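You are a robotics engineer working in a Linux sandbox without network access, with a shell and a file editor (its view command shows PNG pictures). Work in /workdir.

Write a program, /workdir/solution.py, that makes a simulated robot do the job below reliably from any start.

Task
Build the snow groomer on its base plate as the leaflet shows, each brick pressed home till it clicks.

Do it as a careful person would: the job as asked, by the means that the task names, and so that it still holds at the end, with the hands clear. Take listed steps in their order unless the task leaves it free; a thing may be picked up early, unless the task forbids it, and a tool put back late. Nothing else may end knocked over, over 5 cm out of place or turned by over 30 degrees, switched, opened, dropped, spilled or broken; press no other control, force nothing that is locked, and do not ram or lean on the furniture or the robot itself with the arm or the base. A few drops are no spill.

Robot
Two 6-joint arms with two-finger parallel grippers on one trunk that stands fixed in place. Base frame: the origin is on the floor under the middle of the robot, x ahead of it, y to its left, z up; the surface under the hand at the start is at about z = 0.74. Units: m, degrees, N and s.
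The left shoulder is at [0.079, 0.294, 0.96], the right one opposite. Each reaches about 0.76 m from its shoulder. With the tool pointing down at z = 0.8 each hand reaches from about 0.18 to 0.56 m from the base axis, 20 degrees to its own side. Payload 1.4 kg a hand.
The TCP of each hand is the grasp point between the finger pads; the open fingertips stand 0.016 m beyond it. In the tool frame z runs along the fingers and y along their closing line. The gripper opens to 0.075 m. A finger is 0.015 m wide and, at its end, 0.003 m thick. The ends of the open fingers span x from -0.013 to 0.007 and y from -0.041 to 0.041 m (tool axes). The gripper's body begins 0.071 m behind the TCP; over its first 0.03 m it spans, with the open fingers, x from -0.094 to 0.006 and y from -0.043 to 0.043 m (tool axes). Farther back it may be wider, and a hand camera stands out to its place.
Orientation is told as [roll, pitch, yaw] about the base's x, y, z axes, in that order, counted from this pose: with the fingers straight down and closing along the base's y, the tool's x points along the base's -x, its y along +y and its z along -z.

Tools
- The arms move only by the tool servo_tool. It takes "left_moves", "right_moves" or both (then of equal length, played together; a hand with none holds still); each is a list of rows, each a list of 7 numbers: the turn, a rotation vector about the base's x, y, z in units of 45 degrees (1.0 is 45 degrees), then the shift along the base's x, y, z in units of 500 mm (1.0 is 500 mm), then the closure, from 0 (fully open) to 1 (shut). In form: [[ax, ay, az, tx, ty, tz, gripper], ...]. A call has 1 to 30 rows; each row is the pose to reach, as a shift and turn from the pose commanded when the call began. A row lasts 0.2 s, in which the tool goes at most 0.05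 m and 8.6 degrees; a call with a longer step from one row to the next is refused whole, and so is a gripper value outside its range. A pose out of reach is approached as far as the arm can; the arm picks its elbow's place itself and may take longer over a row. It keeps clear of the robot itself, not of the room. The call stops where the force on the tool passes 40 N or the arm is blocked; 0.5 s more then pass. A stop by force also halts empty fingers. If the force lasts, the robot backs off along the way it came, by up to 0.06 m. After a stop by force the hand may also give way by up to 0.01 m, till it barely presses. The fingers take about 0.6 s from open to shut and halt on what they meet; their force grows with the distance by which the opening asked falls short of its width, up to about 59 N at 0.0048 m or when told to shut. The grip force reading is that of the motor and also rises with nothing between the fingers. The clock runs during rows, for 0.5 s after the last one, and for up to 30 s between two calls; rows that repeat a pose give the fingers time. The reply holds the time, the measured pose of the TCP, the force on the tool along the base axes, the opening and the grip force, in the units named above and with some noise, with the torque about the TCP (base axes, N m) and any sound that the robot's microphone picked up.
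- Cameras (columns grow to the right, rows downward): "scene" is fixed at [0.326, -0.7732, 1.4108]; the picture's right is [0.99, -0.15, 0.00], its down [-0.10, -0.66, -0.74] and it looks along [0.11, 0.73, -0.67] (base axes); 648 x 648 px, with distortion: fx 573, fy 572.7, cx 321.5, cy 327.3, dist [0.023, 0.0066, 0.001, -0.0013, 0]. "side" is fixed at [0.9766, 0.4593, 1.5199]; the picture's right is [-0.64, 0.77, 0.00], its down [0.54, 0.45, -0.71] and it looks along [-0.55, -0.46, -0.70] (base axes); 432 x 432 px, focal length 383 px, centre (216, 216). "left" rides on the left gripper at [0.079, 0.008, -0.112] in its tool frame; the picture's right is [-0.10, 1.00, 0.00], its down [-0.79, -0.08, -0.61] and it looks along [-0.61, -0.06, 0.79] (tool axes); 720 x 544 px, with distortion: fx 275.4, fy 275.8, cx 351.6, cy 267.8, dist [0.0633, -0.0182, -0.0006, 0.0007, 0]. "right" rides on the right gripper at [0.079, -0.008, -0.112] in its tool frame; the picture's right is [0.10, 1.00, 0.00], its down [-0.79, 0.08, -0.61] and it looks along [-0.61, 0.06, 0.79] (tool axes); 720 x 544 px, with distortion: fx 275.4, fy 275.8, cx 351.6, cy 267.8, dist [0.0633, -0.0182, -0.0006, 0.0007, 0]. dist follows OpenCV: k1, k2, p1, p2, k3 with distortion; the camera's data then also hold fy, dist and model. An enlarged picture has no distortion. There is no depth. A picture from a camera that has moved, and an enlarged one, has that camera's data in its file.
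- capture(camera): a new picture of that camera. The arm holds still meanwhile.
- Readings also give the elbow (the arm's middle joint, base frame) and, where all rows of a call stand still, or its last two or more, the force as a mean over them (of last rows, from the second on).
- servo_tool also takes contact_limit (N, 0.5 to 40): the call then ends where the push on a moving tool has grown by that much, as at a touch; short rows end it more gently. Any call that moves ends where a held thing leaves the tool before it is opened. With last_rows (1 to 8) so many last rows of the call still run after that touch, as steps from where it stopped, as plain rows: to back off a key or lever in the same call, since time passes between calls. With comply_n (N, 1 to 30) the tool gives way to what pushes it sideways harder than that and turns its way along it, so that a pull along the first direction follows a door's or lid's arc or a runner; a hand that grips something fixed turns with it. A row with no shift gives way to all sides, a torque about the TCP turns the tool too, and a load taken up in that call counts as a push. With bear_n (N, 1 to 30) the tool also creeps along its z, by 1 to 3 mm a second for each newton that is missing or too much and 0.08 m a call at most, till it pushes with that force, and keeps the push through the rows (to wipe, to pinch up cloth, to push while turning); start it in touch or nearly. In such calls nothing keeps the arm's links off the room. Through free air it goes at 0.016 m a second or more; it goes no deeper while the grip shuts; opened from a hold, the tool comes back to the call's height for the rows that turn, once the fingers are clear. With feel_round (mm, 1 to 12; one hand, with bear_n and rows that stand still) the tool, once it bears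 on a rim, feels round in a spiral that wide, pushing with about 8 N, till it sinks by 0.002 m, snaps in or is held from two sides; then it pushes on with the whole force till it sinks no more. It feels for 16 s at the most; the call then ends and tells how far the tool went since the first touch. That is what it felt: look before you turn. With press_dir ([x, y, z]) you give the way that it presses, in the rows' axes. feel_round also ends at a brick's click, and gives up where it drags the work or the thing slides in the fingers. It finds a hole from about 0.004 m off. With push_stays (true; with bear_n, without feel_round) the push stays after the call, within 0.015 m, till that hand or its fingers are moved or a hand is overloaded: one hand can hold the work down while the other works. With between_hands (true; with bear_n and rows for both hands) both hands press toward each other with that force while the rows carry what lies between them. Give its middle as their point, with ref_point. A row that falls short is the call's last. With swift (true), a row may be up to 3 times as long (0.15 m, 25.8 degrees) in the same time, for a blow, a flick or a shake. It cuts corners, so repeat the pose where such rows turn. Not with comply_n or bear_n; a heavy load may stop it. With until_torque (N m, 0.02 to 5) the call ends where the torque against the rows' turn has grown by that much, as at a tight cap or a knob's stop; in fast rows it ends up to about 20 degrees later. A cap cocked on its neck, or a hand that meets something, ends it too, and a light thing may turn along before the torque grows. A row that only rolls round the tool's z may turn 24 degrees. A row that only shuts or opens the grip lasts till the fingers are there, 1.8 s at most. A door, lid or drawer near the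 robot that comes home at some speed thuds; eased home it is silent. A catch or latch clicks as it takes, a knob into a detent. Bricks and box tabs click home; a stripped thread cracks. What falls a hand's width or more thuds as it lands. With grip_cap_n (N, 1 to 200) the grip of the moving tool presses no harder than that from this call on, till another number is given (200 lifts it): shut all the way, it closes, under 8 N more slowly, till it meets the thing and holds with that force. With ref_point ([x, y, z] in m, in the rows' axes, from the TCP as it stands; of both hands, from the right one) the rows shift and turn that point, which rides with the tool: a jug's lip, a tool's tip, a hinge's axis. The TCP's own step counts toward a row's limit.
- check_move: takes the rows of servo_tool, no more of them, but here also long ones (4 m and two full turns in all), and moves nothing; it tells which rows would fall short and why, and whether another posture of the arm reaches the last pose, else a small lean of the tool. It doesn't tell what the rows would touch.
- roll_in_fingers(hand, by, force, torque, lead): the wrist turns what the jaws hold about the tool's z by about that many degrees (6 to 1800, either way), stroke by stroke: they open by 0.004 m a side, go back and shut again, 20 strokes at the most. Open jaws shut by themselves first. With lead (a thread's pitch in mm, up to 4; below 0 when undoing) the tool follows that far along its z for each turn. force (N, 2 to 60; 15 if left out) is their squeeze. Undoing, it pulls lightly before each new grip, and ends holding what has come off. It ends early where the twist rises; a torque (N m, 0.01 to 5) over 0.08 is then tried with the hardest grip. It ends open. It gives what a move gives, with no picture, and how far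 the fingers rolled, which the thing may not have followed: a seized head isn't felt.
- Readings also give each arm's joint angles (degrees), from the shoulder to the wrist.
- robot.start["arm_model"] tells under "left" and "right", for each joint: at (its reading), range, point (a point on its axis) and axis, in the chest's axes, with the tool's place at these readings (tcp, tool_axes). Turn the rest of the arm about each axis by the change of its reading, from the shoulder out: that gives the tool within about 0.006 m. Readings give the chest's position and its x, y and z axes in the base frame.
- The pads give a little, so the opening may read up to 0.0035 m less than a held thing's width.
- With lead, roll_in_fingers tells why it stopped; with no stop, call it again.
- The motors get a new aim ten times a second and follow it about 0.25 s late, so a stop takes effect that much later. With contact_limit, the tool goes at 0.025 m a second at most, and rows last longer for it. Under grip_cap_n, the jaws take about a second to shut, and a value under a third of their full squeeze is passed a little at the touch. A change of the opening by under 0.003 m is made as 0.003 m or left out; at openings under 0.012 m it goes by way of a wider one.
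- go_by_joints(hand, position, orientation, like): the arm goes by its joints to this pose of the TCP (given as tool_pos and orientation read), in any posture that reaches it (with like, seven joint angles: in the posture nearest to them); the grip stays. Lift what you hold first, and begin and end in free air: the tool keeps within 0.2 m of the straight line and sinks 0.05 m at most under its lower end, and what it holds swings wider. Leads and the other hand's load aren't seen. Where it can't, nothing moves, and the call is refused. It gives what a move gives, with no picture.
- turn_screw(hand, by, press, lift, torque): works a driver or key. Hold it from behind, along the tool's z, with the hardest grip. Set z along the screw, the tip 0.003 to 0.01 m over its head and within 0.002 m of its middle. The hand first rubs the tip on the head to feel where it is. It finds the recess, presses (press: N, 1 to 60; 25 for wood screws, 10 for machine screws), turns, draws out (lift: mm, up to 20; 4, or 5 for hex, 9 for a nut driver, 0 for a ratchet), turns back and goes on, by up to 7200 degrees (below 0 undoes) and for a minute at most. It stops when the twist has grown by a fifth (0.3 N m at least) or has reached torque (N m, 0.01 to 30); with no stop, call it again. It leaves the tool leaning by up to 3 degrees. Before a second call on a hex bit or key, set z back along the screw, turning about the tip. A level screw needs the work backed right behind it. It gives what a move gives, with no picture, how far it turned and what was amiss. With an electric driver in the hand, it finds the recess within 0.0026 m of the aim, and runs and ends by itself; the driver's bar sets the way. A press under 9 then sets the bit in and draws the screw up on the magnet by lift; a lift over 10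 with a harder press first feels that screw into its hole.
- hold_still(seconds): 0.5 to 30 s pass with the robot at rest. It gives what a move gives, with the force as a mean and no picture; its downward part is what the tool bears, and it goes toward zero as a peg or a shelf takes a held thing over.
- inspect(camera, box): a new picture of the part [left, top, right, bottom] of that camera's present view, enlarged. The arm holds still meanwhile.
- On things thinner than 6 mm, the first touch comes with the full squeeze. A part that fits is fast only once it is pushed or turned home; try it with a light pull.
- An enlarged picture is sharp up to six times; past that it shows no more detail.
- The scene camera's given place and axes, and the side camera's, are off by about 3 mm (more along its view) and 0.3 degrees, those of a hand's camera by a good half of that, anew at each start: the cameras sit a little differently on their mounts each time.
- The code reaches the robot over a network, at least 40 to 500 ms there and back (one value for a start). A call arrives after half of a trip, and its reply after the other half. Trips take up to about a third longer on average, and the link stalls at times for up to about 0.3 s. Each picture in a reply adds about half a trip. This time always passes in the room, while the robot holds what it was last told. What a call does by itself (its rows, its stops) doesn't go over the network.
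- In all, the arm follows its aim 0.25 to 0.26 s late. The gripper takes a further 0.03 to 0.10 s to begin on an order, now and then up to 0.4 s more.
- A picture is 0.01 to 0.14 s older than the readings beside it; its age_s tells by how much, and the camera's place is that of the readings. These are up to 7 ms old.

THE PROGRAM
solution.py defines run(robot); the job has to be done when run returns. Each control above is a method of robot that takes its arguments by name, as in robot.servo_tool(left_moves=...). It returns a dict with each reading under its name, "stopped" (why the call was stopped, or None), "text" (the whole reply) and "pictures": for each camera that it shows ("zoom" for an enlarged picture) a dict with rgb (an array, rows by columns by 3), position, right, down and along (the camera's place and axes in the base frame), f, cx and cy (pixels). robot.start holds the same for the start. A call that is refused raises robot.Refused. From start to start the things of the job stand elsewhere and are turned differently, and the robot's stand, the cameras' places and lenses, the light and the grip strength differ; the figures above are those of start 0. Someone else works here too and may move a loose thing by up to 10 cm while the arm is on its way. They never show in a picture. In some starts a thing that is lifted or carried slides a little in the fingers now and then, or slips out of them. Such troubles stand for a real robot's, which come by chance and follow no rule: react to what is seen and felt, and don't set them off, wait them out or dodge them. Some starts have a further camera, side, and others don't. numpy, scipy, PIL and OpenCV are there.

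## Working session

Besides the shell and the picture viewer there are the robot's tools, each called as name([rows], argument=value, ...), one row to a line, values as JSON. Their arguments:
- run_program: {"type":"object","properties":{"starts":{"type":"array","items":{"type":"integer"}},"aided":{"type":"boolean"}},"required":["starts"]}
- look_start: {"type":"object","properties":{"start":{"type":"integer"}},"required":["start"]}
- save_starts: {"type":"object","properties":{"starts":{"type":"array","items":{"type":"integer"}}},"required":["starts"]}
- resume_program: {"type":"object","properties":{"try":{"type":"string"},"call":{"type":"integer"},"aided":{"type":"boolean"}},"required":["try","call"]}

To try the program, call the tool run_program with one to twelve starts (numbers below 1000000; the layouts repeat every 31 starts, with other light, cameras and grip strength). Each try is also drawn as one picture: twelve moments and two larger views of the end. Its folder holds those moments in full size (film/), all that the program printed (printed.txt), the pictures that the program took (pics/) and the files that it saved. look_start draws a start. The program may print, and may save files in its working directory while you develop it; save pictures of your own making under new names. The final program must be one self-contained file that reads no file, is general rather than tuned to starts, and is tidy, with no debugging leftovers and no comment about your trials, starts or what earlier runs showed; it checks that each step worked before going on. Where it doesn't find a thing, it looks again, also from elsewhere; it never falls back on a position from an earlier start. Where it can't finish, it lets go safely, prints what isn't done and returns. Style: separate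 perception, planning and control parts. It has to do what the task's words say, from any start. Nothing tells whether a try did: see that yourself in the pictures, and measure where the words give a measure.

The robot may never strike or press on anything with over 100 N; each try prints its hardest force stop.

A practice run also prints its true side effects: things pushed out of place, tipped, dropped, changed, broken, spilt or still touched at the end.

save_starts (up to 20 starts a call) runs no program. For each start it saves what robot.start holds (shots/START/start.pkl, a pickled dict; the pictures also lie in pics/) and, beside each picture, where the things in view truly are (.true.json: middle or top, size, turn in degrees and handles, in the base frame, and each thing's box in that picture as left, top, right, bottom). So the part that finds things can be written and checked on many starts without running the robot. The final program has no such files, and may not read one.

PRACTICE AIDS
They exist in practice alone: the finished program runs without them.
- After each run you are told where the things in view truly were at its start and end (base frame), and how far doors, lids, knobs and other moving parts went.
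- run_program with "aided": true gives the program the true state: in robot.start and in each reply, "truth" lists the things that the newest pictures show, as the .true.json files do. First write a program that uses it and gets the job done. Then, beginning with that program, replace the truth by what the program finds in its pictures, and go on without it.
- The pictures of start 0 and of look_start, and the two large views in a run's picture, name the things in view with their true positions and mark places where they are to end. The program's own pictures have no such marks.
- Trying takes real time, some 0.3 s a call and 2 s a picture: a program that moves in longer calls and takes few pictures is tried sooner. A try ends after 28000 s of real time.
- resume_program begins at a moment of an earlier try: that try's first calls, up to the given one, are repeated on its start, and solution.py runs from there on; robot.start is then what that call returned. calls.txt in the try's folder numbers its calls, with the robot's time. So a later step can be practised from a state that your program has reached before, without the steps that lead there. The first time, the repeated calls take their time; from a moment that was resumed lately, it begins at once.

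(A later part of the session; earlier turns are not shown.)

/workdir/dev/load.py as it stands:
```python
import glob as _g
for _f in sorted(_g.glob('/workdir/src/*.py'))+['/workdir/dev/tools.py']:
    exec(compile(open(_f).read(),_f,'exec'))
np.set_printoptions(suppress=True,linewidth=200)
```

```bash
cd /workdir; cat /tmp/s.py; cat dev/trace.py; cat exp/slips.py
```

```text
exec(open('/workdir/dev/load.py').read());exec(open('/workdir/dev/cases.py').read())
import time,sys
cs=cases('stray',sys.argv[1:]);ims=[]
for c in cs:
    try: v=view_of(c)
    except Exception as e: print(c['run'],'nopic',e);continue
    w=world_of(c);w.mat.inset[:]=1;sh=SH[c['shape']];t=time.process_time()
    f=find_strays(v,sh,c['at'],w)
    print(c['run'],c['i'],sh,'%.1fs'%(time.process_time()-t),[('%.2f'%x.score,np.round(x.pose[:3,3]*1e3).tolist(),round(np.degrees(tilt_of(x.pose))),w.bears(sh,x.pose)) for x in f[:3]])
    ims.append(overlay(v,[(alone(sh),x.pose) for x in f[:1]],w.things(),k=1) if f else v.rgb[:,:,::-1].copy())
sheet(ims,3,(540,408))


# ---- dev-only tracing (appended to the solution in practice builds)
import pickle, time, traceback, resource
TRACE = open('trace.txt', 'w') if __name__ != 'offline' else None
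LOG = []
def say(*a):
    print('[%d]' % (len(LOG) - 1), *a, file=TRACE, flush=True)
def fmt(T, n=1): return ' '.join('%.*f' % (n, x) for x in np.r_[T[:3, 3] * 1e3, np.degrees(rotvec(T))])
def tilt_name(g): return '%d/%d%s%s' % (round(np.degrees(np.arcsin(np.clip(-g.pose[2, 0], -1, 1)))), round(g.width * 1e3), 't' * g.touch, 'k' * (not np.allclose(g.pose, g.approach)))
def wrap_method(cls, name, before=None, after=None):
    old = getattr(cls, name) if cls else globals()[name]
    def new(*a, **k):
        if before: before(*a, **k)
        r = old(*a, **k)
        if after: after(r, *a, **k)
        return r
    if cls: setattr(cls, name, new)
    else: globals()[name] = new
def _strip(r): return {k: ({c: {x: y for x, y in p.items() if x != 'rgb'} for c, p in v.items()} if k == 'pictures' else v) for k, v in r.items()}
def _logged(r, self, name, **a):
    LOG.append((name, a, _strip(r)))
    if len(LOG) % 100 == 0: pickle.dump(LOG, open('log.pkl', 'wb'))
    extra = [x[:110] for x in r['text'].split('\n') if not x.startswith(('left_', 'right_', 'chest', 'time_s', 'right joints', 'left joints', 'taken', 'stops so far', 'stopped in')) and 'has an f, cx' not in x]
    if extra or r['stopped']: say('      ~', {k: v for k, v in a.items() if 'moves' not in k and k != 'press_dir'}, (r['stopped'] or '').split('hand): ')[-1].split('; the comm')[0].replace('the force on the tool changed by as much as was asked', 'contact'), *extra)
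wrap_method(Link, '__init__', after=lambda r, self, robot: LOG.append(('start', {}, _strip(robot.start))))
wrap_method(Link, 'call', after=_logged)
wrap_method(Job, 'carry_out', before=lambda self, s: say('STEP', 'drag' if s.brick is None else ('BUILD ' if s.seat else 'relay ') + s.brick.shape.name, [h.name for h in self.hands if h.model is s.hold.arm][0], tilt_name(s.hold.grasp), 'cost %.1f' % s.cost, 'from', np.round((s.brick.pose if s.brick else self.world.plate)[:2, 3], 3), 'to', np.round(s.goal[:2, 3], 3), 't=%.0f' % self.hands[0].link.readings['time_s']))
wrap_method(None, 'fit_near', after=lambda r, view, shape, pose, span, others: say('   near %.2f' % r[1], fmt(inv(pose) @ r[0])))
wrap_method(None, 'fit_held', after=lambda r, view, shape, held, sure: say('   held %.2f' % r[1], fmt(inv(held) @ r[0])))
_sc = [0]
wrap_method(None, 'fit_model', after=lambda r, view, parts, poses, others=(), span=.006: (_sc.__setitem__(0, r[1]), (span > .004 or r[1] < .6) and say('   model %.2f' % r[1], fmt(inv(poses[0]) @ r[0]))))
wrap_method(Insertion, 'measure', after=lambda r, self, span=0: say('   E' + 'w' * (span > .004) + 't' * bool(self.touching), *(self.amiss() * 1e3).round(1), *np.degrees(rotvec(r)).round(1), '| off %.2f' % (1e3 * self.offset(r)), 'sc %.2f %.2f' % (self.load.score, _sc[0]), 'F', *self.hand.force))
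wrap_method(Insertion, 'nudge', after=lambda r, self, shift, by=(0,0,0), row_shift=0: self.touching and say('     n', *(np.array(shift) * 1e3).round(1), *(['by', *np.degrees(by).round(1)] if np.any(by) else []), '->', *(self.amiss() * 1e3).round(1), 'lead', *(self.lead() * 1e3).round(1), 'F %.1f' % self.hand.force[2]))
wrap_method(Insertion, 'rub', before=lambda self, aim: say('   rub aim %.1f T%.1f' % (aim * 1e3, self.TOUCH)))
wrap_method(Insertion, 'touch_down', before=lambda self: say('   LAND', *(self.amiss() * 1e3).round(1), 'T%.1f' % self.TOUCH))
wrap_method(Arm, 'shift_push', after=lambda r, self, force, point: say('   press 99', 'F', *self.force, 'T', *self.reading('wrist_torque')))
_rng = np.random.default_rng(int(time.time() * 1e3) % 100000)
_fading = Hand.let_go_pushing
def _variant(self, opening, point):
    v = _rng.choice(['full', 'most', 'half'])
    self.FADING = {'full': (1, 1, 1), 'most': (0.7, 1, 1), 'half': (0.5, 1, 1)}[v]
    say('   RELEASE', v, 'F', *self.force)
    _fading(self, opening, point)
Hand.let_go_pushing = _variant
wrap_method(Insertion, 'gauge', before=lambda self: say('   GAUGE'), after=lambda r, self: say('   gauged', *(self.load.amends * 1e3 * np.ones(3)).round(1)))
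wrap_method(Hand, 'ease', after=lambda r, self, point: say('   ease', 'F', *self.force, 'T', *self.reading('wrist_torque')))
wrap_method(Hand, 'straddle', after=lambda r, self, pose, grasp, locate: say('   straddled', *((self.pose - r @ grasp.approach)[:3, 3] * 1e3).round(1), 'F', *self.force))
CASES = []
def _keep(kind, view, **k):
    w = _J[0].world
    CASES.append(dict(kind=kind, i=len(LOG) - 1, pose=view.pose, tool=view.tool, blockers=view.blockers, plate=w.plate, table=w.table, built=[LEAFLET.index(s) for s in w.built], loose=[(b.shape.name, b.pose) for b in w.loose], **k))
_J = []
wrap_method(Job, '__init__', after=lambda r, self, robot: _J.append(self))
wrap_method(Arm, 'press', after=lambda r, self, force, point: say('   press %.0f' % force, 'F', *self.force, 'T', *self.reading('wrist_torque')))
wrap_method(Hand, 'take', after=lambda r, self, pose, grasp, locate: say('   shut %.1f' % (self.opening * 1e3), fmt(inv(grasp.pose) @ inv(r))))
wrap_method(Hand, 'tamp', before=lambda self, poke: say('TAMP', self.name, (poke.pose[:3, 3] * 1e3).round(), tilt_name(poke)), after=lambda r, self, poke: say('   short', self.unclicked))
wrap_method(None, 'elsewhere', after=lambda r, view, shape, pose, others: say('   seat', shape, r is not None and fmt(inv(pose) @ r)))
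wrap_method(None, 'scatter', after=lambda r, *a: say('   scatter %.1f' % (r * 1e3)))
wrap_method(None, 'find_strays', after=lambda r, view, shape, last, world: say('STRAY', shape, [('%.2f' % x.score, fmt(inv(last) @ x.pose), world.bears(shape, x.pose)) for x in r[:4]]))
wrap_method(Job, 'finish', after=lambda r, self: say('FINISH built', len(self.world.built), 'home', self.active.link.bricks_home, 't=%.0f' % self.active.link.readings['time_s'], 'plate', fmt(self.world.plate)))
wrap_method(Insertion, 'run', after=lambda r, self: say('   DONE short', len(self.world.built) - self.hand.link.bricks_home, 'q', np.degrees(self.hand.q).round()))
wrap_method(World, 'add', after=lambda r, self, finds: say('   found', ', '.join('%s %.2f/%.1f' % (f.shape.name.replace(' brick', ''), f.score, f.shade) for f in finds), '| missing', len(self.missing())))
wrap_method(Job, 'calibrate', after=lambda r, self: [say('CAL', h.name, np.degrees(h.model.values[:9]).round(1).tolist(), (h.model.values[9:] * 1e3).round(1).tolist(), 'tips', h.model.tips is not None, 'table %.4f' % self.world.table) for h in self.hands])
wrap_method(Job, 'compare_shades', after=lambda r, self, views: [say('SHADE', b.shape.colour, b.pose[:2, 3].round(2), '%.2f' % np.median(b.shades), *np.sort(b.shades).round(1)) for b in self.world.lookalikes()])
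wrap_method(Planner, 'right', after=lambda r, self, brick, keep_out: say('RIGHT', brick.shape, 'tilt %.0f' % np.degrees(tilt_of(brick.pose)), r and 'to %.0f, blockers %d' % (np.degrees(tilt_of(r.goal)), len(r.hold.blockers))))
wrap_method(Mishap, '__init__', before=lambda self, *a: say('MISHAP', *a))
wrap_method(None, 'fit_held', after=lambda r, view, shape, held, sure: _keep('held', view, shape=shape.name, held=held, sure=sure, fit=r[0], score=r[1]))
wrap_method(None, 'elsewhere', after=lambda r, view, shape, pose, others: _keep('seat', view, shape=shape.name, at=pose, others=[(s.name, p) for s, p in others], fit=r, mask=np.packbits(view.hand_mask)))
wrap_method(None, 'find_strays', after=lambda r, view, shape, last, world: _keep('stray', view, shape=shape.name, at=last, mask=np.packbits(view.hand_mask)))
class _Abort(BaseException): pass
def _watch(r, self, name, **a):
    if len(LOG) > 1900: raise _Abort
wrap_method(Link, 'call', after=_watch)
_run = run
def run(robot):
    t = time.process_time()
    try:
        _run(robot)
    except _Abort:
        say('ABORTED')
    except Exception:
        say(traceback.format_exc()); raise
    finally:
        say('END cpu %.0f' % (time.process_time() - t), 'MB', resource.getrusage(0).ru_maxrss // 1000)
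        pickle.dump(LOG, open('log.pkl', 'wb'))
        pickle.dump(CASES, open('cases.pkl', 'wb'))


# ---- dev bench: lets carried bricks fall at random moments
_drops = [0]
_move = Hand.move
def _leaky(self, *goals, **options):
    if self.load and len(goals) > 2 and _drops[0] < 4:
        small = self.load.brick.shape in (YELLOW_1X2, GREY_ROUND, BLACK_SLOPE, ORANGE_ROUND)
        if _rng.uniform() < (0.3 if small else 0.08):
            _drops[0] += 1
            k = int(_rng.integers(1, len(goals) + 1))
            _move(self, *goals[:k], **options)
            say('FORCED DROP', self.load.brick.shape, k, len(goals), 'from plate', (inv(self.world.plate) @ self.pose @ self.load.held)[:3, 3].round(3))
            self.grip(min(OPEN, self.load.grasp.width + .006))
            self.set_opening(0)
            return _move(self, *(goals[k:k + 1] or [self.pose]), **options) and self.grip(0)
    return _move(self, *goals, **options)
Hand.move = _leaky
```

```bash
cd /workdir; cat src/a_geometry.py src/b_bricks.py
```

```text
"""Builds the snow groomer of the leaflet on its base plate."""
import collections
import functools
import itertools
from dataclasses import dataclass, field, replace

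import cv2
import numpy as np
from scipy.optimize import least_squares, linear_sum_assignment
from scipy.spatial import ConvexHull
from scipy.spatial.transform import Rotation

# ======================================================================================
# Geometry
# ======================================================================================

UP = np.array([0.0, 0.0, 1.0])
NO_POINTS = np.zeros((0, 3))
TOOL_DOWN = np.diag([-1.0, 1.0, -1.0])


def unit(v):
    return v / np.maximum(np.linalg.norm(v, axis=-1, keepdims=True), 1e-12)


def outward(azimuth):
    return np.stack([np.cos(azimuth), np.sin(azimuth), 0 * azimuth], -1)


def wrap(angle, period=2 * np.pi):
    return (angle + period / 2) % period - period / 2


def frame(position=(0, 0, 0), rotation=None):
    pose = np.eye(4)
    pose[:3, 3] = position
    if rotation is not None:
        pose[:3, :3] = rotation
    return pose


def turn(vector):
    return cv2.Rodrigues(np.asarray(vector, float))[0]


def rotvec(rotation):
    return Rotation.from_matrix(rotation[:3, :3]).as_rotvec()


def twist(v):
    """The pose with shift v[:3] and rotation vector v[3:6]."""
    return frame(v[:3], turn(v[3:6]))


def twists(rows):
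    poses = np.tile(np.eye(4), (len(rows), 1, 1))
    poses[:, :3, :3], poses[:, :3, 3] = Rotation.from_rotvec(rows[:, 3:]).as_matrix(), rows[:, :3]
    return poses


def untwist(pose):
    return np.r_[pose[:3, 3], rotvec(pose)]


def upright(x, y, z, yaw):
    return frame((x, y, z), turn(UP * yaw))


def yaw_of(pose):
    return np.arctan2(pose[1, 0] - pose[0, 1], pose[0, 0] + pose[1, 1])


def tilt_of(pose):
    return np.arccos(np.clip(pose[2, 2], -1, 1))


def inv(pose):
    return frame(-pose[:3, :3].T @ pose[:3, 3], pose[:3, :3].T)


def apply(pose, points):
    return np.asarray(points) @ pose[:3, :3].T + pose[:3, 3]


def carried(poses, points):
    """The points as they lie for each pose of a stack."""
    return points @ np.swapaxes(poses[..., :3, :3], -1, -2) + poses[..., None, :3, 3]


def shifted(pose, shift):
    """One pose or a stack of them, moved along the base's axes."""
    moved = np.array(pose, float)
    moved[..., :3, 3] += shift
    return moved


def raised(pose, height):
    return shifted(pose, UP * height)


def displacement(a, b):
    """The shift and the turn, in the base's axes, that take the first pose to the second."""
    return np.r_[(b - a)[:3, 3], rotvec(b[:3, :3] @ a[:3, :3].T)]


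def displaced(pose, by):
    return frame(pose[:3, 3] + by[:3], turn(by[3:]) @ pose[:3, :3])


def between(a, b, share):
    return displaced(a, share * displacement(a, b))


def slid(rest, pose):
    """The pose as far as sliding and turning on the level of `rest` account for it."""
    moved = inv(rest) @ pose
    return rest @ upright(*moved[:2, 3], 0, yaw_of(moved))


def tool_rotation(heading, tilt):
    """The fingers close across the heading and point along it by the tilt; the camera is behind them."""
    return turn(UP * heading) @ turn([0, -tilt, 0]) @ TOOL_DOWN


def gap(a, b):
    """Distance and angle between two poses."""
    return np.linalg.norm(displacement(a, b).reshape(2, 3), axis=1)


class Kinematics:
    """One arm's joints, from the arm model in the start readings. Angles are in radians."""

    def __init__(self, model, chest):
        used = [i for i, axis in enumerate(model["axis"]) if np.any(axis)]
        self.used = used
        self.at = np.radians(model["at"])[used]
        self.low, self.high = np.radians(model["range"])[used].T
        self.points = np.array(model["point"])[used] + chest
        self.axes = unit(np.array(model["axis"], float)[used])
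        left, _, right = np.linalg.svd(np.array(model["tool_axes"]).T)
        self.tool = frame(np.array(model["tcp"]) + chest, left @ right)
        base, shoulder, elbow, wrist, roll = self.points[:5]
        self.base = base[:2]
        self.shoulder = np.array([np.linalg.norm(shoulder[:2] - base[:2]), shoulder[2]])
        self.upper, self.fore = np.linalg.norm(elbow - shoulder), np.linalg.norm(wrist - elbow)
        centre = roll + self.axes[4] * ((wrist - roll) @ self.axes[4])
        self.drop = np.linalg.norm(centre - wrist)
        self.centre = apply(inv(self.tool), centre)
        self.signs = np.array([self.axes[0, 2], 1, 1, 1,
                               np.sign(self.axes[4, :2] @ (shoulder - base)[:2]),
                               np.sign(self.axes[5] @ self.tool[:3, 2])])
        self.zero = np.zeros(6)
        self.zero = self.at - self.inverse(self.tool)

    def forward(self, q):
        pose = np.eye(4)
        for point, axis, angle in zip(self.points, self.axes, q - self.at):
            rotation = turn(axis * angle)
            pose = pose @ frame(point - rotation @ point, rotation)
        return pose @ self.tool

    def torques(self, q, wrench):
        """The joint torques with which the tool exerts this force and this torque about the TCP."""
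        pose = self.forward(q)
        return np.array([displacement(pose, self.forward(q + step)) for step in 1e-5 * np.eye(6)]) @ wrench / 1e-5

    def inverse(self, pose):
        """Joint angles (elbow up) for one pose or a stack of them; NaN where out of reach."""
        x, z = pose[..., :3, 0], pose[..., :3, 2]
        centre = pose[..., :3, :3] @ self.centre + pose[..., :3, 3]
        out = centre[..., :2] - self.base
        azimuth = np.arctan2(out[..., 1], out[..., 0])
        radial = outward(azimuth)
        normal = np.cross(UP, radial)
        pitch = np.arctan2((z * radial).sum(-1), z[..., 2]) % (2 * np.pi)
        roll = np.arcsin(np.clip((z * normal).sum(-1), -1, 1))
        back = unit(np.cross(normal, z))
        spin = np.arctan2((np.cross(back, x) * z).sum(-1), (back * x).sum(-1))
        r = np.linalg.norm(out, axis=-1) - self.drop * np.sin(pitch) - self.shoulder[0]
        h = centre[..., 2] - self.drop * np.cos(pitch) - self.shoulder[1]
        cosine = (r * r + h * h - self.upper ** 2 - self.fore ** 2) / (2 * self.upper * self.fore)
        bend = np.arccos(np.where(abs(cosine) <= 1, cosine, np.nan))
        lean = np.arctan2(r, h) - np.arctan2(self.fore * np.sin(bend), self.upper + self.fore * np.cos(bend))
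        return np.stack([azimuth, lean, bend, pitch - lean - bend, roll, spin], -1) * self.signs + self.zero


# ======================================================================================
# The bricks, the leaflet and the hand
# ======================================================================================

PITCH, BRICK, THIN = 0.016, 0.0192, 0.0064
STUD_HEIGHT, STUD_RADIUS, STUD_BORE = 0.0042, 0.00463, 0.00292
PLAY = 0.00025      # a side stands this far inside its grid line, and its lower edge as far up
LIP = 0.0069        # height of the low side of a slope
WALL, SOCKET = 0.0029, 0.0048       # the thickness of a side, and the radius of the room for a stud within


def hull_planes(points):
    return ConvexHull(points).equations


def line_samples(a, b, step):
    count = max(2, int(np.linalg.norm(b - a) / step))
    share = (np.arange(count)[:, None] + 0.5) / count
    return a + share * (b - a), np.tile(unit(b - a), (count, 1))


def ring_samples(centres, radius, count):
    a = 2 * np.pi * (np.arange(count) + 0.5) / count
    ring, along = np.c_[np.cos(a), np.sin(a), 0 * a], np.c_[-np.sin(a), np.cos(a), 0 * a]
    return (np.asarray(centres)[:, None] + radius * ring).reshape(-1, 3), np.tile(along, (len(centres), 1))


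class Shape:
    """A kind of brick. Its origin is the middle of its underside; a slope falls toward +x."""

    def __init__(self, name, colour, nx, ny, height=BRICK, form="box"):
        self.name, self.colour, self.height, self.form = name, colour, height, form
        self.half = np.array([nx, ny]) * PITCH / 2 - PLAY
        self.radius = self.half[0] if form == "round" else np.linalg.norm(self.half)
        self.period = 2 * np.pi if form == "slope" else np.pi / 2 if nx == ny else np.pi
        if form == "round" and nx == 1:
            self.period = np.pi / 6
        self.turns = np.array([upright(0, 0, 0, a) for a in np.arange(0, 2 * np.pi - 0.01, self.period)])
        self.studs = np.array([[(i - (nx - 1) / 2) * PITCH, (j - (ny - 1) / 2) * PITCH, height]
                               for i in range(1 if form == "slope" else nx) for j in range(ny)])
        hx, hy = self.half
        if form == "round":
            self.corners = ring_samples([[0, 0, PLAY], [0, 0, height]], hx, 24)[0]
            body = [ring_samples([[0, 0, z]], hx, 16 * nx + 12) for z in (PLAY, height)]
        else:
            section = [(-hx, PLAY), (hx, PLAY), (hx, height), (-hx, height)]
            if form == "slope":
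                section[2:3] = [(hx, LIP), (0, height)]
            ends = np.array([[[x, y, z] for x, z in section] for y in (-hy, hy)])
            self.corners = ends.reshape(-1, 3)
            edges = list(zip(*ends)) + [(end[i - 1], end[i]) for end in ends for i in range(len(end))]
            body = [line_samples(a, b, 0.002) for a, b in edges]
        self.planes = hull_planes(self.corners)
        tops = self.studs + UP * STUD_HEIGHT
        rings = [ring_samples(tops, STUD_RADIUS, 12), ring_samples(tops, STUD_BORE, 12),
                 ring_samples(self.studs, STUD_RADIUS, 12)]
        self.points = np.vstack([p for p, _ in body + rings])
        self.tangents = np.vstack([t for _, t in body + rings])
        self.on_body = np.arange(len(self.points)) < sum(len(p) for p, _ in body)
        self.outline = np.vstack([self.corners, ring_samples(tops, STUD_RADIUS, 8)[0]])
        sides = [(side, 90) for side in np.arange(0, self.period - 0.01, np.pi / (6 if form == "round" else 2))]
        self.falls = [self.settled(turn([0, np.radians(tilt), 0]) @ turn(-UP * side))      # the ways it lies if toppled
                      for side, tilt in sides + [(0, 139 if form == "slope" else 180)]]

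    def underside(self):
        """The points and tangents of the edges that show from below: the inside of the walls, and pins or tubes."""
        inner = np.array([[-1, -1, 0], [1, -1, 0], [1, 1, 0], [-1, 1, 0]]) * np.r_[self.half - WALL, 0]
        edges = [line_samples(inner[i - 1], inner[i], 0.002) for i in range(4)]
        if self.form == "round":
            edges = [ring_samples([[0, 0, 0]], self.radius - WALL, 16)]
        thin = self.half.min() < PITCH / 2
        tubes = [[x, y, 0] for x in np.arange(PITCH - PLAY - self.half[0], self.half[0] - 0.005, PITCH).tolist() or [0]
                 for y in np.arange(PITCH - PLAY - self.half[1], self.half[1] - 0.005, PITCH)]
        for radius in [PITCH / 2 - SOCKET] if thin else [SOCKET, PITCH / np.sqrt(2) - SOCKET]:
            edges += [ring_samples(tubes, radius, 12)] if tubes else []
        return [np.vstack(part) for part in zip(*edges)]

    def settled(self, rotation):
        """The pose in which the shape, turned so, stands on the origin."""
        points = self.outline @ rotation.T
        return frame(-np.r_[(points.min(0) + points.max(0))[:2] / 2, points[:, 2].min()], rotation)

    def __repr__(self):
        return self.name


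BASE_PLATE = Shape("base plate", "blue", 12, 8, THIN)
GREY_2X4 = Shape("grey 2x4 brick", "grey", 2, 4)
BLACK_2X4 = Shape("black 2x4 brick", "black", 2, 4)
WHITE_2X4 = Shape("white 2x4 brick", "white", 2, 4)
RED_2X6 = Shape("red 2x6 brick", "red", 2, 6)
RED_PLATE = Shape("red 2x4 plate", "red", 2, 4, THIN)
YELLOW_1X2 = Shape("yellow 1x2 brick", "yellow", 1, 2)
YELLOW_SLOPE = Shape("yellow 2x4 slope", "yellow", 2, 4, form="slope")
RED_SLOPE = Shape("red 2x4 slope", "red", 2, 4, form="slope")
BLACK_SLOPE = Shape("black 2x2 slope", "black", 2, 2, form="slope")
GREY_ROUND = Shape("grey round brick", "grey", 1, 1, form="round")
ORANGE_ROUND = Shape("orange round brick", "orange", 2, 2, form="round")


@dataclass(eq=False)
class Seat:
    """Where the leaflet puts a brick: its middle in studs from the plate's corner stud."""
    step: int
    shape: Shape
    u: float
    v: float
    level: float
    turned: float = 0

    @property
    def pose(self):
        return upright((self.u - 5.5) * PITCH, (self.v - 3.5) * PITCH, THIN + self.level * BRICK,
                       np.radians(self.turned))


LEAFLET = [
    Seat(2, GREY_2X4, 0.5, 3.5, 0), Seat(2, YELLOW_SLOPE, 10.5, 3.5, 0),
    Seat(3, BLACK_SLOPE, 7.5, 1.5, 0), Seat(3, BLACK_SLOPE, 7.5, 5.5, 0),
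    Seat(4, BLACK_2X4, 4.5, 1.5, 0, 90), Seat(4, BLACK_2X4, 4.5, 5.5, 0, 90),
    Seat(5, YELLOW_1X2, 7, 1.5, 1), Seat(5, YELLOW_1X2, 7, 5.5, 1), Seat(5, RED_2X6, 5.5, 3.5, 1),
    Seat(6, RED_2X6, 3.5, 3.5, 1),
    Seat(7, WHITE_2X4, 5.5, 3.5, 2),
    Seat(8, RED_PLATE, 5.5, 3.5, 3), Seat(8, RED_SLOPE, 3.5, 3.5, 2, 180),
    Seat(9, GREY_ROUND, 4, 2, 3), Seat(9, ORANGE_ROUND, 5.5, 3.5, 3 + THIN / BRICK),
]

TABLE = 0.74        # about; the true height is measured
OPEN = 0.075
TIP = 0.016         # the fingertips' place along the tool's z
FINGER_POINT = np.array([0.0071, 0.0, 0.0138])       # between the fingers' corners that stand out in their camera
# Sections of a finger, from its tip up: z, least x, greatest x, thickness (tool frame).
FINGER = np.array([[TIP, -0.0055, 0.007, 0.0025], [-0.012, -0.030, 0.007, 0.0067],
                   [-0.033, -0.052, 0.008, 0.016], [-0.060, -0.097, 0.009, 0.028]])


def box_points(low, high, step=1.0):
    axes = [np.linspace(a, b, int((b - a) / step) + 2) for a, b in zip(low, high)]
    return np.array(list(itertools.product(*axes)))


# The gripper's body, the wrist motor, the camera's arm and the camera (tool frame).
HAND = np.vstack([box_points((-0.097, -0.055, -0.1), (0.009, 0.055, -0.06), 0.041),
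                  box_points((-0.135, -0.03, -0.2), (-0.07, 0.03, -0.14)),
                  box_points((0.0, -0.008, -0.131), (0.075, 0.008, -0.13), 0.02),
                  apply(frame((0.086, 0, -0.122), turn([0, -0.66, 0])),
                        box_points((-0.011, -0.019, -0.011), (0.011, 0.019, 0.011), 0.02))])


def hand_blocks(opening, grown):
    """Corner points of the convex pieces of the hand that its own camera sees."""
    fingers = [np.array([[x, side * (opening / 2 + y), z + grown] for z, x0, x1, thick in FINGER[i:i + 2]
                         for x in (x0 - grown, x1 + grown) for y in (-grown / 2, thick + grown)])
               for side in (-1, 1) for i in range(len(FINGER) - 1)]
    return fingers + [box_points((-0.097, -0.06, -0.12), (0.009 + grown, 0.06, -0.06 + grown))]


@functools.lru_cache(None)
def hand_points(narrowest, widest):
    """Points on the hand while the fingers move between two openings."""
    points = []
    for z in TIP - np.array([0, 3, 6, 10, 14, 19, 25, 32, 40, 50, 62]) / 1000:
        x0, x1, thick = (np.interp(-z, -FINGER[:, 0], FINGER[:, i]) for i in (1, 2, 3))
        points += [[x, side * y, z] for x in np.linspace(x0, x1, 3 + int((x1 - x0) / 0.02))
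                   for y in (narrowest / 2, widest / 2 + thick) for side in (-1, 1)]
    return np.vstack([points, HAND])
```

```bash
cd /workdir; cat src/h_arm.py src/e_calib.py; cat dev/test_plan.py
```

```text
# ======================================================================================
# Control: moving and looking with one arm
# ======================================================================================

class Mishap(Exception):
    """A step went wrong; what the world no longer knows has been struck from it."""


class OutOfReach(Mishap):
    """A closer look has shown that the step can't be taken as planned."""


class Link:
    """Passes calls to the robot and keeps its newest readings."""

    def __init__(self, robot):
        self.robot, self.readings = robot, dict(robot.start)
        self.clicks = self.pops = 0     # a brick clicks as it goes home and pops if it comes loose again

    @property
    def bricks_home(self):
        return self.clicks - self.pops

    def call(self, name, **arguments):
        try:
            reply = getattr(self.robot, name)(**arguments)
        except self.robot.Refused as refusal:
            raise Mishap(f"the robot refused a call: {refusal}") from None
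        self.readings.update(reply)
        heard = str(reply.get("heard", ""))
        self.clicks += heard.count("click")
        self.pops += heard.count("pop")
        return reply


def cut_short(reply):
    return bool(reply["stopped"]) or "out of reach" in reply["text"]


def zoom_box(view, points, least, most_zoom=5.5):
    """A box of the view's proportions round these points, no smaller than `least` pixels across."""
    pixels = view.project(points).clip(0, view.size)
    low, high = pixels.min(0), pixels.max(0)
    share = np.clip(max(((high - low) / view.size).max(), least / view.size[0]), 1 / most_zoom, 1)
    half = view.size * share / 2
    middle = np.clip((low + high) / 2, half, view.size - half)
    return [int(round(edge)) for edge in np.r_[middle - half, middle + half]]


class Camera:
    def __init__(self, link, name):
        self.link, self.name = link, name
        self.lens = View(link.readings["pictures"][name])

    def look(self, points=None, least=0):
        """A new picture, enlarged round the points if any are given."""
        if points is None:
            return View(self.link.call("capture", camera=self.name)["pictures"][self.name])
        box = zoom_box(self.lens, points, least)
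        return View(self.link.call("inspect", camera=self.name, box=box)["pictures"]["zoom"])


class Arm(Camera):
    """One arm and its camera. Poses given to it and told by it are true ones, as far as its errors are known."""

    ROW_SHIFT, ROW_TURN = 0.04, np.radians(7.5)
    STIFFNESS = np.array([300, 300, 200, 12, 12, 12])       # of the joints' motors, N m to a radian

    def __init__(self, link, name):
        super().__init__(link, name)
        kinematics = Kinematics(link.readings["arm_model"][name], np.array(link.readings["chest position"]))
        self.read = self.reported               # the newest pose told by a reply or a picture
        self.command = self.read                # what that would be if nothing held the hand up
        self.skew, self.views = np.eye(4), 0    # by how much the pictures differ from the replies
        self.model = ArmModel(kinematics, inv(self.read) @ self.lens.told)
        self.closure = 0.0

    def __repr__(self):
        return self.name + " hand"

    def reading(self, what):
        return self.link.readings[f"{self.name}_{what}"]

    @property
    def reported(self):
        rotation = Rotation.from_euler("xyz", self.reading("orientation"), degrees=True).as_matrix()
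        return frame(self.reading("tool_pos"), rotation @ TOOL_DOWN)

    @property
    def q(self):
        return np.radians(self.reading("joint angles"))[self.model.kinematics.used]

    @property
    def opening(self):
        return float(self.reading("opening"))

    @property
    def force(self):
        return np.array(self.reading("contact_force"))

    @property
    def pose(self):
        return self.model.correction(self.q) @ self.read

    @property
    def aimed(self):
        """The true pose that the hand would have if nothing held it up."""
        return self.model.correction(self.q) @ self.command

    def as_read(self, pose):
        """What the readings will tell when the hand truly has this pose."""
        q = self.model.joints(pose)
        return inv(self.model.correction(self.q if np.isnan(q).any() else q)) @ pose

    def exerting(self, force, torque):
        """The command with which the soft motors push down with that force and turn with that torque about the TCP."""
        kinematics, q = self.model.kinematics, self.q
        give = kinematics.torques(q, np.r_[-force * UP, torque]) / self.STIFFNESS
        return displaced(self.read, displacement(kinematics.forward(q), kinematics.forward(q + give)))

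    def exerted(self):
        """The command that accounts for the force and the torque that are read."""
        return self.exerting(max(self.force[2], 0), -np.array(self.reading("wrist_torque")))

    def pushing(self, force, point):
        """The command with which the hand pushes straight down through a point."""
        return self.exerting(force, np.cross(point - self.pose[:3, 3], -force * UP))

    def play(self, commands, **options):
        """Sends a list of commands as the rows of one call. Where the robot changes the last, the load tells it."""
        steps = [displacement(self.command, command) for command in commands]
        rows = [[*np.degrees(step[3:]) / 45, *step[:3] / 0.5, self.closure] for step in steps]
        reply = self.link.call("servo_tool", **{self.name + "_moves": np.array(rows).tolist()}, **options)
        self.read = self.reported @ self.skew
        self.command = self.exerted() if cut_short(reply) or "bear_n" in options else commands[-1]
        return reply

    def rows_through(self, commands, row_shift, least=1):
        rows, start = [], self.command
        for goal in commands:
            distance, angle = gap(start, goal)
            count = int(np.ceil(max(distance / row_shift, angle / self.ROW_TURN, least)))
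            rows += [between(start, goal, k / count) for k in range(1, count + 1)]
            start = goal
        return rows

    def steer(self, *goals, row_shift=ROW_SHIFT, **options):
        """Takes the command through the poses in straight lines; ends early where a call is cut short."""
        rows = self.rows_through([self.as_read(goal) for goal in goals], row_shift)
        for first in range(0, len(rows), 30):
            reply = self.play(rows[first:first + 30], **options)
            if cut_short(reply):
                break
        return reply

    def move(self, *goals, **options):
        """Steers from free air, where the command counts as being where the hand is."""
        self.command = self.read
        return self.steer(*goals, **options)

    def lean(self, command):
        """Changes the push on what the hand rests on, and waits for the force to be read."""
        return self.play(self.rows_through([command], self.ROW_SHIFT, 4) + [command] * 2)

    def press(self, force, point):
        """Makes up what is missing of that force, straight down through a point."""
        more = displacement(self.pushing(max(self.force[2], 0), point), self.pushing(force, point))
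        return self.lean(displaced(self.command, more))

    def shift_push(self, force, point):
        """Takes a firm push from where the torque shows it to be to another point."""
        return self.lean(displaced(self.command, displacement(self.exerted(), self.pushing(force, point))))

    def bear(self, force, rows):
        """Creeps down, for so many rows, till it pushes with that force."""
        return self.play([self.command] * rows, bear_n=force, press_dir=(-UP).tolist())

    def set_opening(self, opening):
        """The opening that the next rows will ask for."""
        self.closure = float(np.clip(1 - opening / OPEN, 0, 1))

    def grip(self, opening):
        self.set_opening(opening)
        return self.play([self.command])

    def placed(self, view):
        """Puts a view of this hand's camera where it truly was."""
        view.tool = self.model.correction(view.q) @ view.read
        view.pose, view.leeway = view.tool @ self.model.true_mount, self.model.leeway
        return view

    def mounted(self, view):
        """Places a new view and marks what the hand hides in it."""
        mount = self.model.true_mount
        view.q, view.read = self.q, view.told @ inv(self.model.mount)
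        self.read, self.views = view.read, self.views + 1
        self.skew = between(self.skew, inv(self.reported) @ view.read, 1 / self.views)
        self.placed(view)
        view.blockers = [hull_planes(apply(inv(mount), block)) for block in hand_blocks(self.opening, 0.001)]
        view.hand_mask = np.any([silhouette(view, apply(view.tool, block))
                                 for block in hand_blocks(self.opening, 0.004)], axis=0)
        return view

    def look(self, points=None, least=0):
        self.lens.pose = self.pose @ self.model.true_mount
        return self.mounted(super().look(points, least))


# ======================================================================================
# Perception: where the hands truly are
# ======================================================================================

class ArmModel:
    """How a hand and its camera differ from the motor readings.

    The values are the joints' offsets, their sag, the camera's mount, and the TCP's error in a middle posture.
    The last is small, since the readings are zeroed there."""

    USUAL = np.r_[np.radians([0, -0.2, 0.6, 0, 0, 0, 0.6, 0, 0.7]), np.zeros(9)]
    SPREAD = np.r_[np.radians([0.6, 0.4, 0.6, 3.5, 2.5, 2.5, 0.3, 0.5, 0.4]), [0.002] * 3, [0.003] * 3, [0.0015] * 3]
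    STRAIGHT = np.radians(12)       # the least bend of the elbow

    def __init__(self, kinematics, mount):
        self.kinematics, self.mount, self.base = kinematics, mount, kinematics.base
        self.middle = kinematics.inverse(frame((self.base[0] + 0.35, self.base[1], TABLE + 0.15), TOOL_DOWN))
        self.adopt(self.USUAL)
        self.leeway = np.array([0.05, 0.05, 0.03, 0.1, 0.1, 0.2])
        self.tips = None        # the middle between the fingertips in the camera's frame

    def adopt(self, values):
        self.values, forward = values, self.kinematics.forward
        self.shift = values[15:] - (forward(self.middle + self.offsets(self.middle)) - forward(self.middle))[:3, 3]
        self.true_mount = self.mount @ twist(values[9:15])

    def offsets(self, q):
        """True joint angles less read ones."""
        upper, fore, hand = np.moveaxis(np.sin(np.cumsum((q - self.kinematics.zero)[..., 1:4], -1)), -1, 0)
        sag = np.stack([0 * hand, upper + 0.6 * fore - 1.2, fore - 0.9, hand, 0 * hand, 0 * hand], -1)
        return self.values[:6] + sag * np.r_[0, self.values[6:9], 0, 0]

    def shift_at(self, azimuth, bend):
        """It is the joints that make the shift, so it differs toward a stretched elbow."""
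        out, link, half = outward(azimuth), self.kinematics.upper, np.maximum(bend, self.STRAIGHT) / 2
        along = out @ self.shift
        made = 2 * link * (np.cos(half - along / (2 * link * np.sin(half))) - np.cos(half))
        return self.shift + out * (made - along)[..., None]

    def forward(self, q):
        """The true pose of the tool at these readings."""
        q = q + self.offsets(q)
        azimuth, _, bend = (q - self.kinematics.zero)[:3]
        return shifted(self.kinematics.forward(q), self.shift_at(azimuth, bend))

    def correction(self, q):
        """Takes the read tool pose at these joint angles to the true one."""
        return self.forward(q) @ inv(self.kinematics.forward(q))

    def solve(self, pose):
        """For a true pose or a stack of them: the readings, the true joint angles and the bend left in the elbow."""
        kinematics = self.kinematics
        true = kinematics.inverse(pose)
        azimuth, _, bend = np.moveaxis((true - kinematics.zero)[..., :3], -1, 0)
        left = np.sqrt(np.maximum(bend ** 2 + 8 * (outward(azimuth) @ self.shift) / kinematics.upper, 0))
        q = kinematics.inverse(shifted(pose, -self.shift_at(azimuth, (bend + left) / 2)))
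        return q - self.offsets(q - self.offsets(q)), true, np.minimum(bend, left)

    def joints(self, pose):
        """The readings that go with a true pose or a stack of them; NaN where out of reach."""
        return self.solve(pose)[0]

    def margin(self, pose):
        """How far, in degrees, the pose is from a joint's end or a stretched elbow."""
        read, true, bend = self.solve(pose)
        room = np.minimum(np.minimum(read, true) - self.kinematics.low, self.kinematics.high - np.maximum(read, true))
        return np.nan_to_num(np.degrees(np.minimum(room.min(-1), bend - self.STRAIGHT)), nan=-90.0)


def finger_corner(views, guess):
    """The pixel of a finger's corner, or None. The finger is the wedge that stays dark while the ground changes."""
    greys = [cv2.getRectSubPix(view.rgb.mean(2).astype(np.float32), (41, 41), tuple(guess)) for view in views]
    patch = np.percentile([cv2.resize(grey, None, fx=5, fy=5, interpolation=cv2.INTER_CUBIC) for grey in greys], 67, axis=0)
    finger, ground = np.percentile(patch[150:], 10), np.median(patch[:100])
    dark = regions(patch < (finger + ground) / 2)
    if not dark or ground < 1.5 * finger:
        return None
    column, row = pixels_of(dark[0]).T
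    corner = np.array([column[row < row.min() + 12].mean(), row.min()])
    around = np.linalg.norm(np.stack(np.meshgrid(*[np.arange(205)] * 2), -1) - corner, axis=2) < 35
    return guess + (corner - 102) / 5 if abs(corner - 102).max() < 50 and 0.22 < dark[0][around].mean() < 0.38 else None


def find_fingertips(views, mount, opening):
    """The middle between the open fingers' corners in the camera's frame, or None."""
    lens, across, rays = views[0], np.array([0, (opening + FINGER[0, 3]) / 2, 0]), []
    for side in (-1, 1):
        corner = finger_corner(views, lens.pixels(apply(inv(mount), FINGER_POINT + side * across)))
        if corner is None:
            return None
        rays.append(np.r_[(corner - lens.c) / lens.f, 1])
    depths = np.linalg.lstsq(np.c_[-rays[0], rays[1]], 2 * across @ mount[:3, :3], rcond=None)[0]
    middle = depths @ rays / 2
    return middle if np.linalg.norm(apply(mount, middle) - FINGER_POINT) < 0.012 else None


@dataclass
class Sighting:
    """The base plate's pose in a hand camera's frame, with the arm's readings at that moment."""
    model: ArmModel
    q: np.ndarray
    read: np.ndarray
    plate: np.ndarray

    def seen(self):
        return self.model.correction(self.q) @ self.read @ self.model.true_mount @ self.plate


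def scatter(sightings, plate):
    """How far from that pose the worst quarter of the sightings put the plate."""
    return np.percentile([gap(s.seen(), plate)[0] for s in sightings], 75)


def calibrate(sightings):
    """Fits the arms' errors so that all sightings show one level plate, and returns its pose."""
    arms = list(dict.fromkeys(s.model for s in sightings))

    def unpack(x):
        for arm, values in zip(arms, x[4:].reshape(len(arms), -1)):
            arm.adopt(values)
        return upright(*x[:4])

    def misfit(x):
        plate = unpack(x)
        terms = [(arm.values - arm.USUAL) / arm.SPREAD for arm in arms] + [[(plate[2, 3] - TABLE) / 0.01]]
        for s in sightings:
            shift = 0.0007 + 0.002 * np.linalg.norm(s.plate[:3, 3])
            terms.append(untwist(inv(plate) @ s.seen()) / np.r_[[shift] * 3, [0.004] * 3])
        for arm in arms:
            if arm.tips is not None:
                terms.append((apply(arm.true_mount, arm.tips) - FINGER_POINT) / 0.0002)
        return np.concatenate(terms)

    guess = sightings[0].seen()
    start = np.concatenate([[*guess[:2, 3], TABLE, yaw_of(guess)]] + [arm.values for arm in arms])
    return unpack(least_squares(misfit, start, x_scale=0.003, loss="soft_l1", f_scale=2.0, max_nfev=25).x)
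exec(open('/workdir/dev/load.py').read())
import sys,time;sys.path.insert(0,'/workdir/dev');import layouts
def setup(s,seed=0):
    d=layouts.start(s);rng=np.random.default_rng(seed+s);arms=[]
    for n in('left','right'):
        m=ArmModel(Kinematics(d['arm_model'][n],np.array(d['chest position'])),np.eye(4));m.adopt(ArmModel.USUAL+rng.normal(size=18)*ArmModel.SPREAD*.8);m.name=n;arms.append(m)
    w=World()
    for k,p in map(true_pose,layouts.truth(s)):
        if k is BASE_PLATE:w.plate=p
        else:w.loose.append(Brick(k,p))
    for c in d['pictures']:
        if c in('scene','side'):
            v=View(d['pictures'][c]);w.mat.add(v,Colours(v,.74),.74)
    return arms,w
def tilt(g): return round(np.degrees(np.arcsin(np.clip(-g.pose[2,0],-1,1))))
def draw(w,site=None,k=500):
    im=cv2.cvtColor((np.minimum(w.mat.inset*4000,120)+60*w.mat.seen).astype(np.uint8),cv2.COLOR_GRAY2BGR);im=cv2.resize(im,None,fx=k*Mat.CELL,fy=k*Mat.CELL)
    for s,p in w.things()+([(BASE_PLATE,site)] if site is not None else []):
        P=((apply(p,s.corners)[:,:2]-WORK_AREA[0])*k)[:,::-1].astype(np.int32);cv2.polylines(im,[cv2.convexHull(P)],True,(0,0,255) if p is site else (0,255,255))
    return im[::-1,::-1]
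if __name__=='__main__':
  ims=[]
  for s in map(int,sys.argv[1:]):
    arms,w=setup(s);P=Planner(arms,w);out=[];t=time.time();p0=w.plate
    for i in range(70):
        if not w.to_build():break
        st=P.next_step()
        if i==0: ims.append(draw(w,P.site,330));t1=time.time()-t
        if st is None: out.append('STUCK %s'%w.to_build()[0].shape);break
        g=st.hold.grasp;tag='%s%d%s%s'%(st.hold.arm.name[0],tilt(g),'s'*bool(g.width==STUD_PAIR),'k'*(not np.allclose(g.pose,g.approach)))
        if st.brick is None: w.plate=st.goal;out.append('DRAG'+tag)
        elif st.seat: w.loose.remove(st.brick);w.built.append(st.seat);out.append('['+tag.upper()+']')
        else: st.brick.pose=st.goal;out.append(tag)
    print(s,'t %.0f/%.0f'%(t1,time.time()-t),'n',len(out),'site r %.2f moved %.2f %.0f'%(P.distance(w.plate[:3,3]),gap(p0,w.plate)[0],np.degrees(wrap(gap(p0,w.plate)[1],np.pi))),' '.join(out),flush=True)
  while len(ims)%3:ims.append(ims[0]*0)
  cv2.imwrite('view/a.png',np.vstack([np.hstack(ims[i:i+3]) for i in range(0,len(ims),3)]))
```

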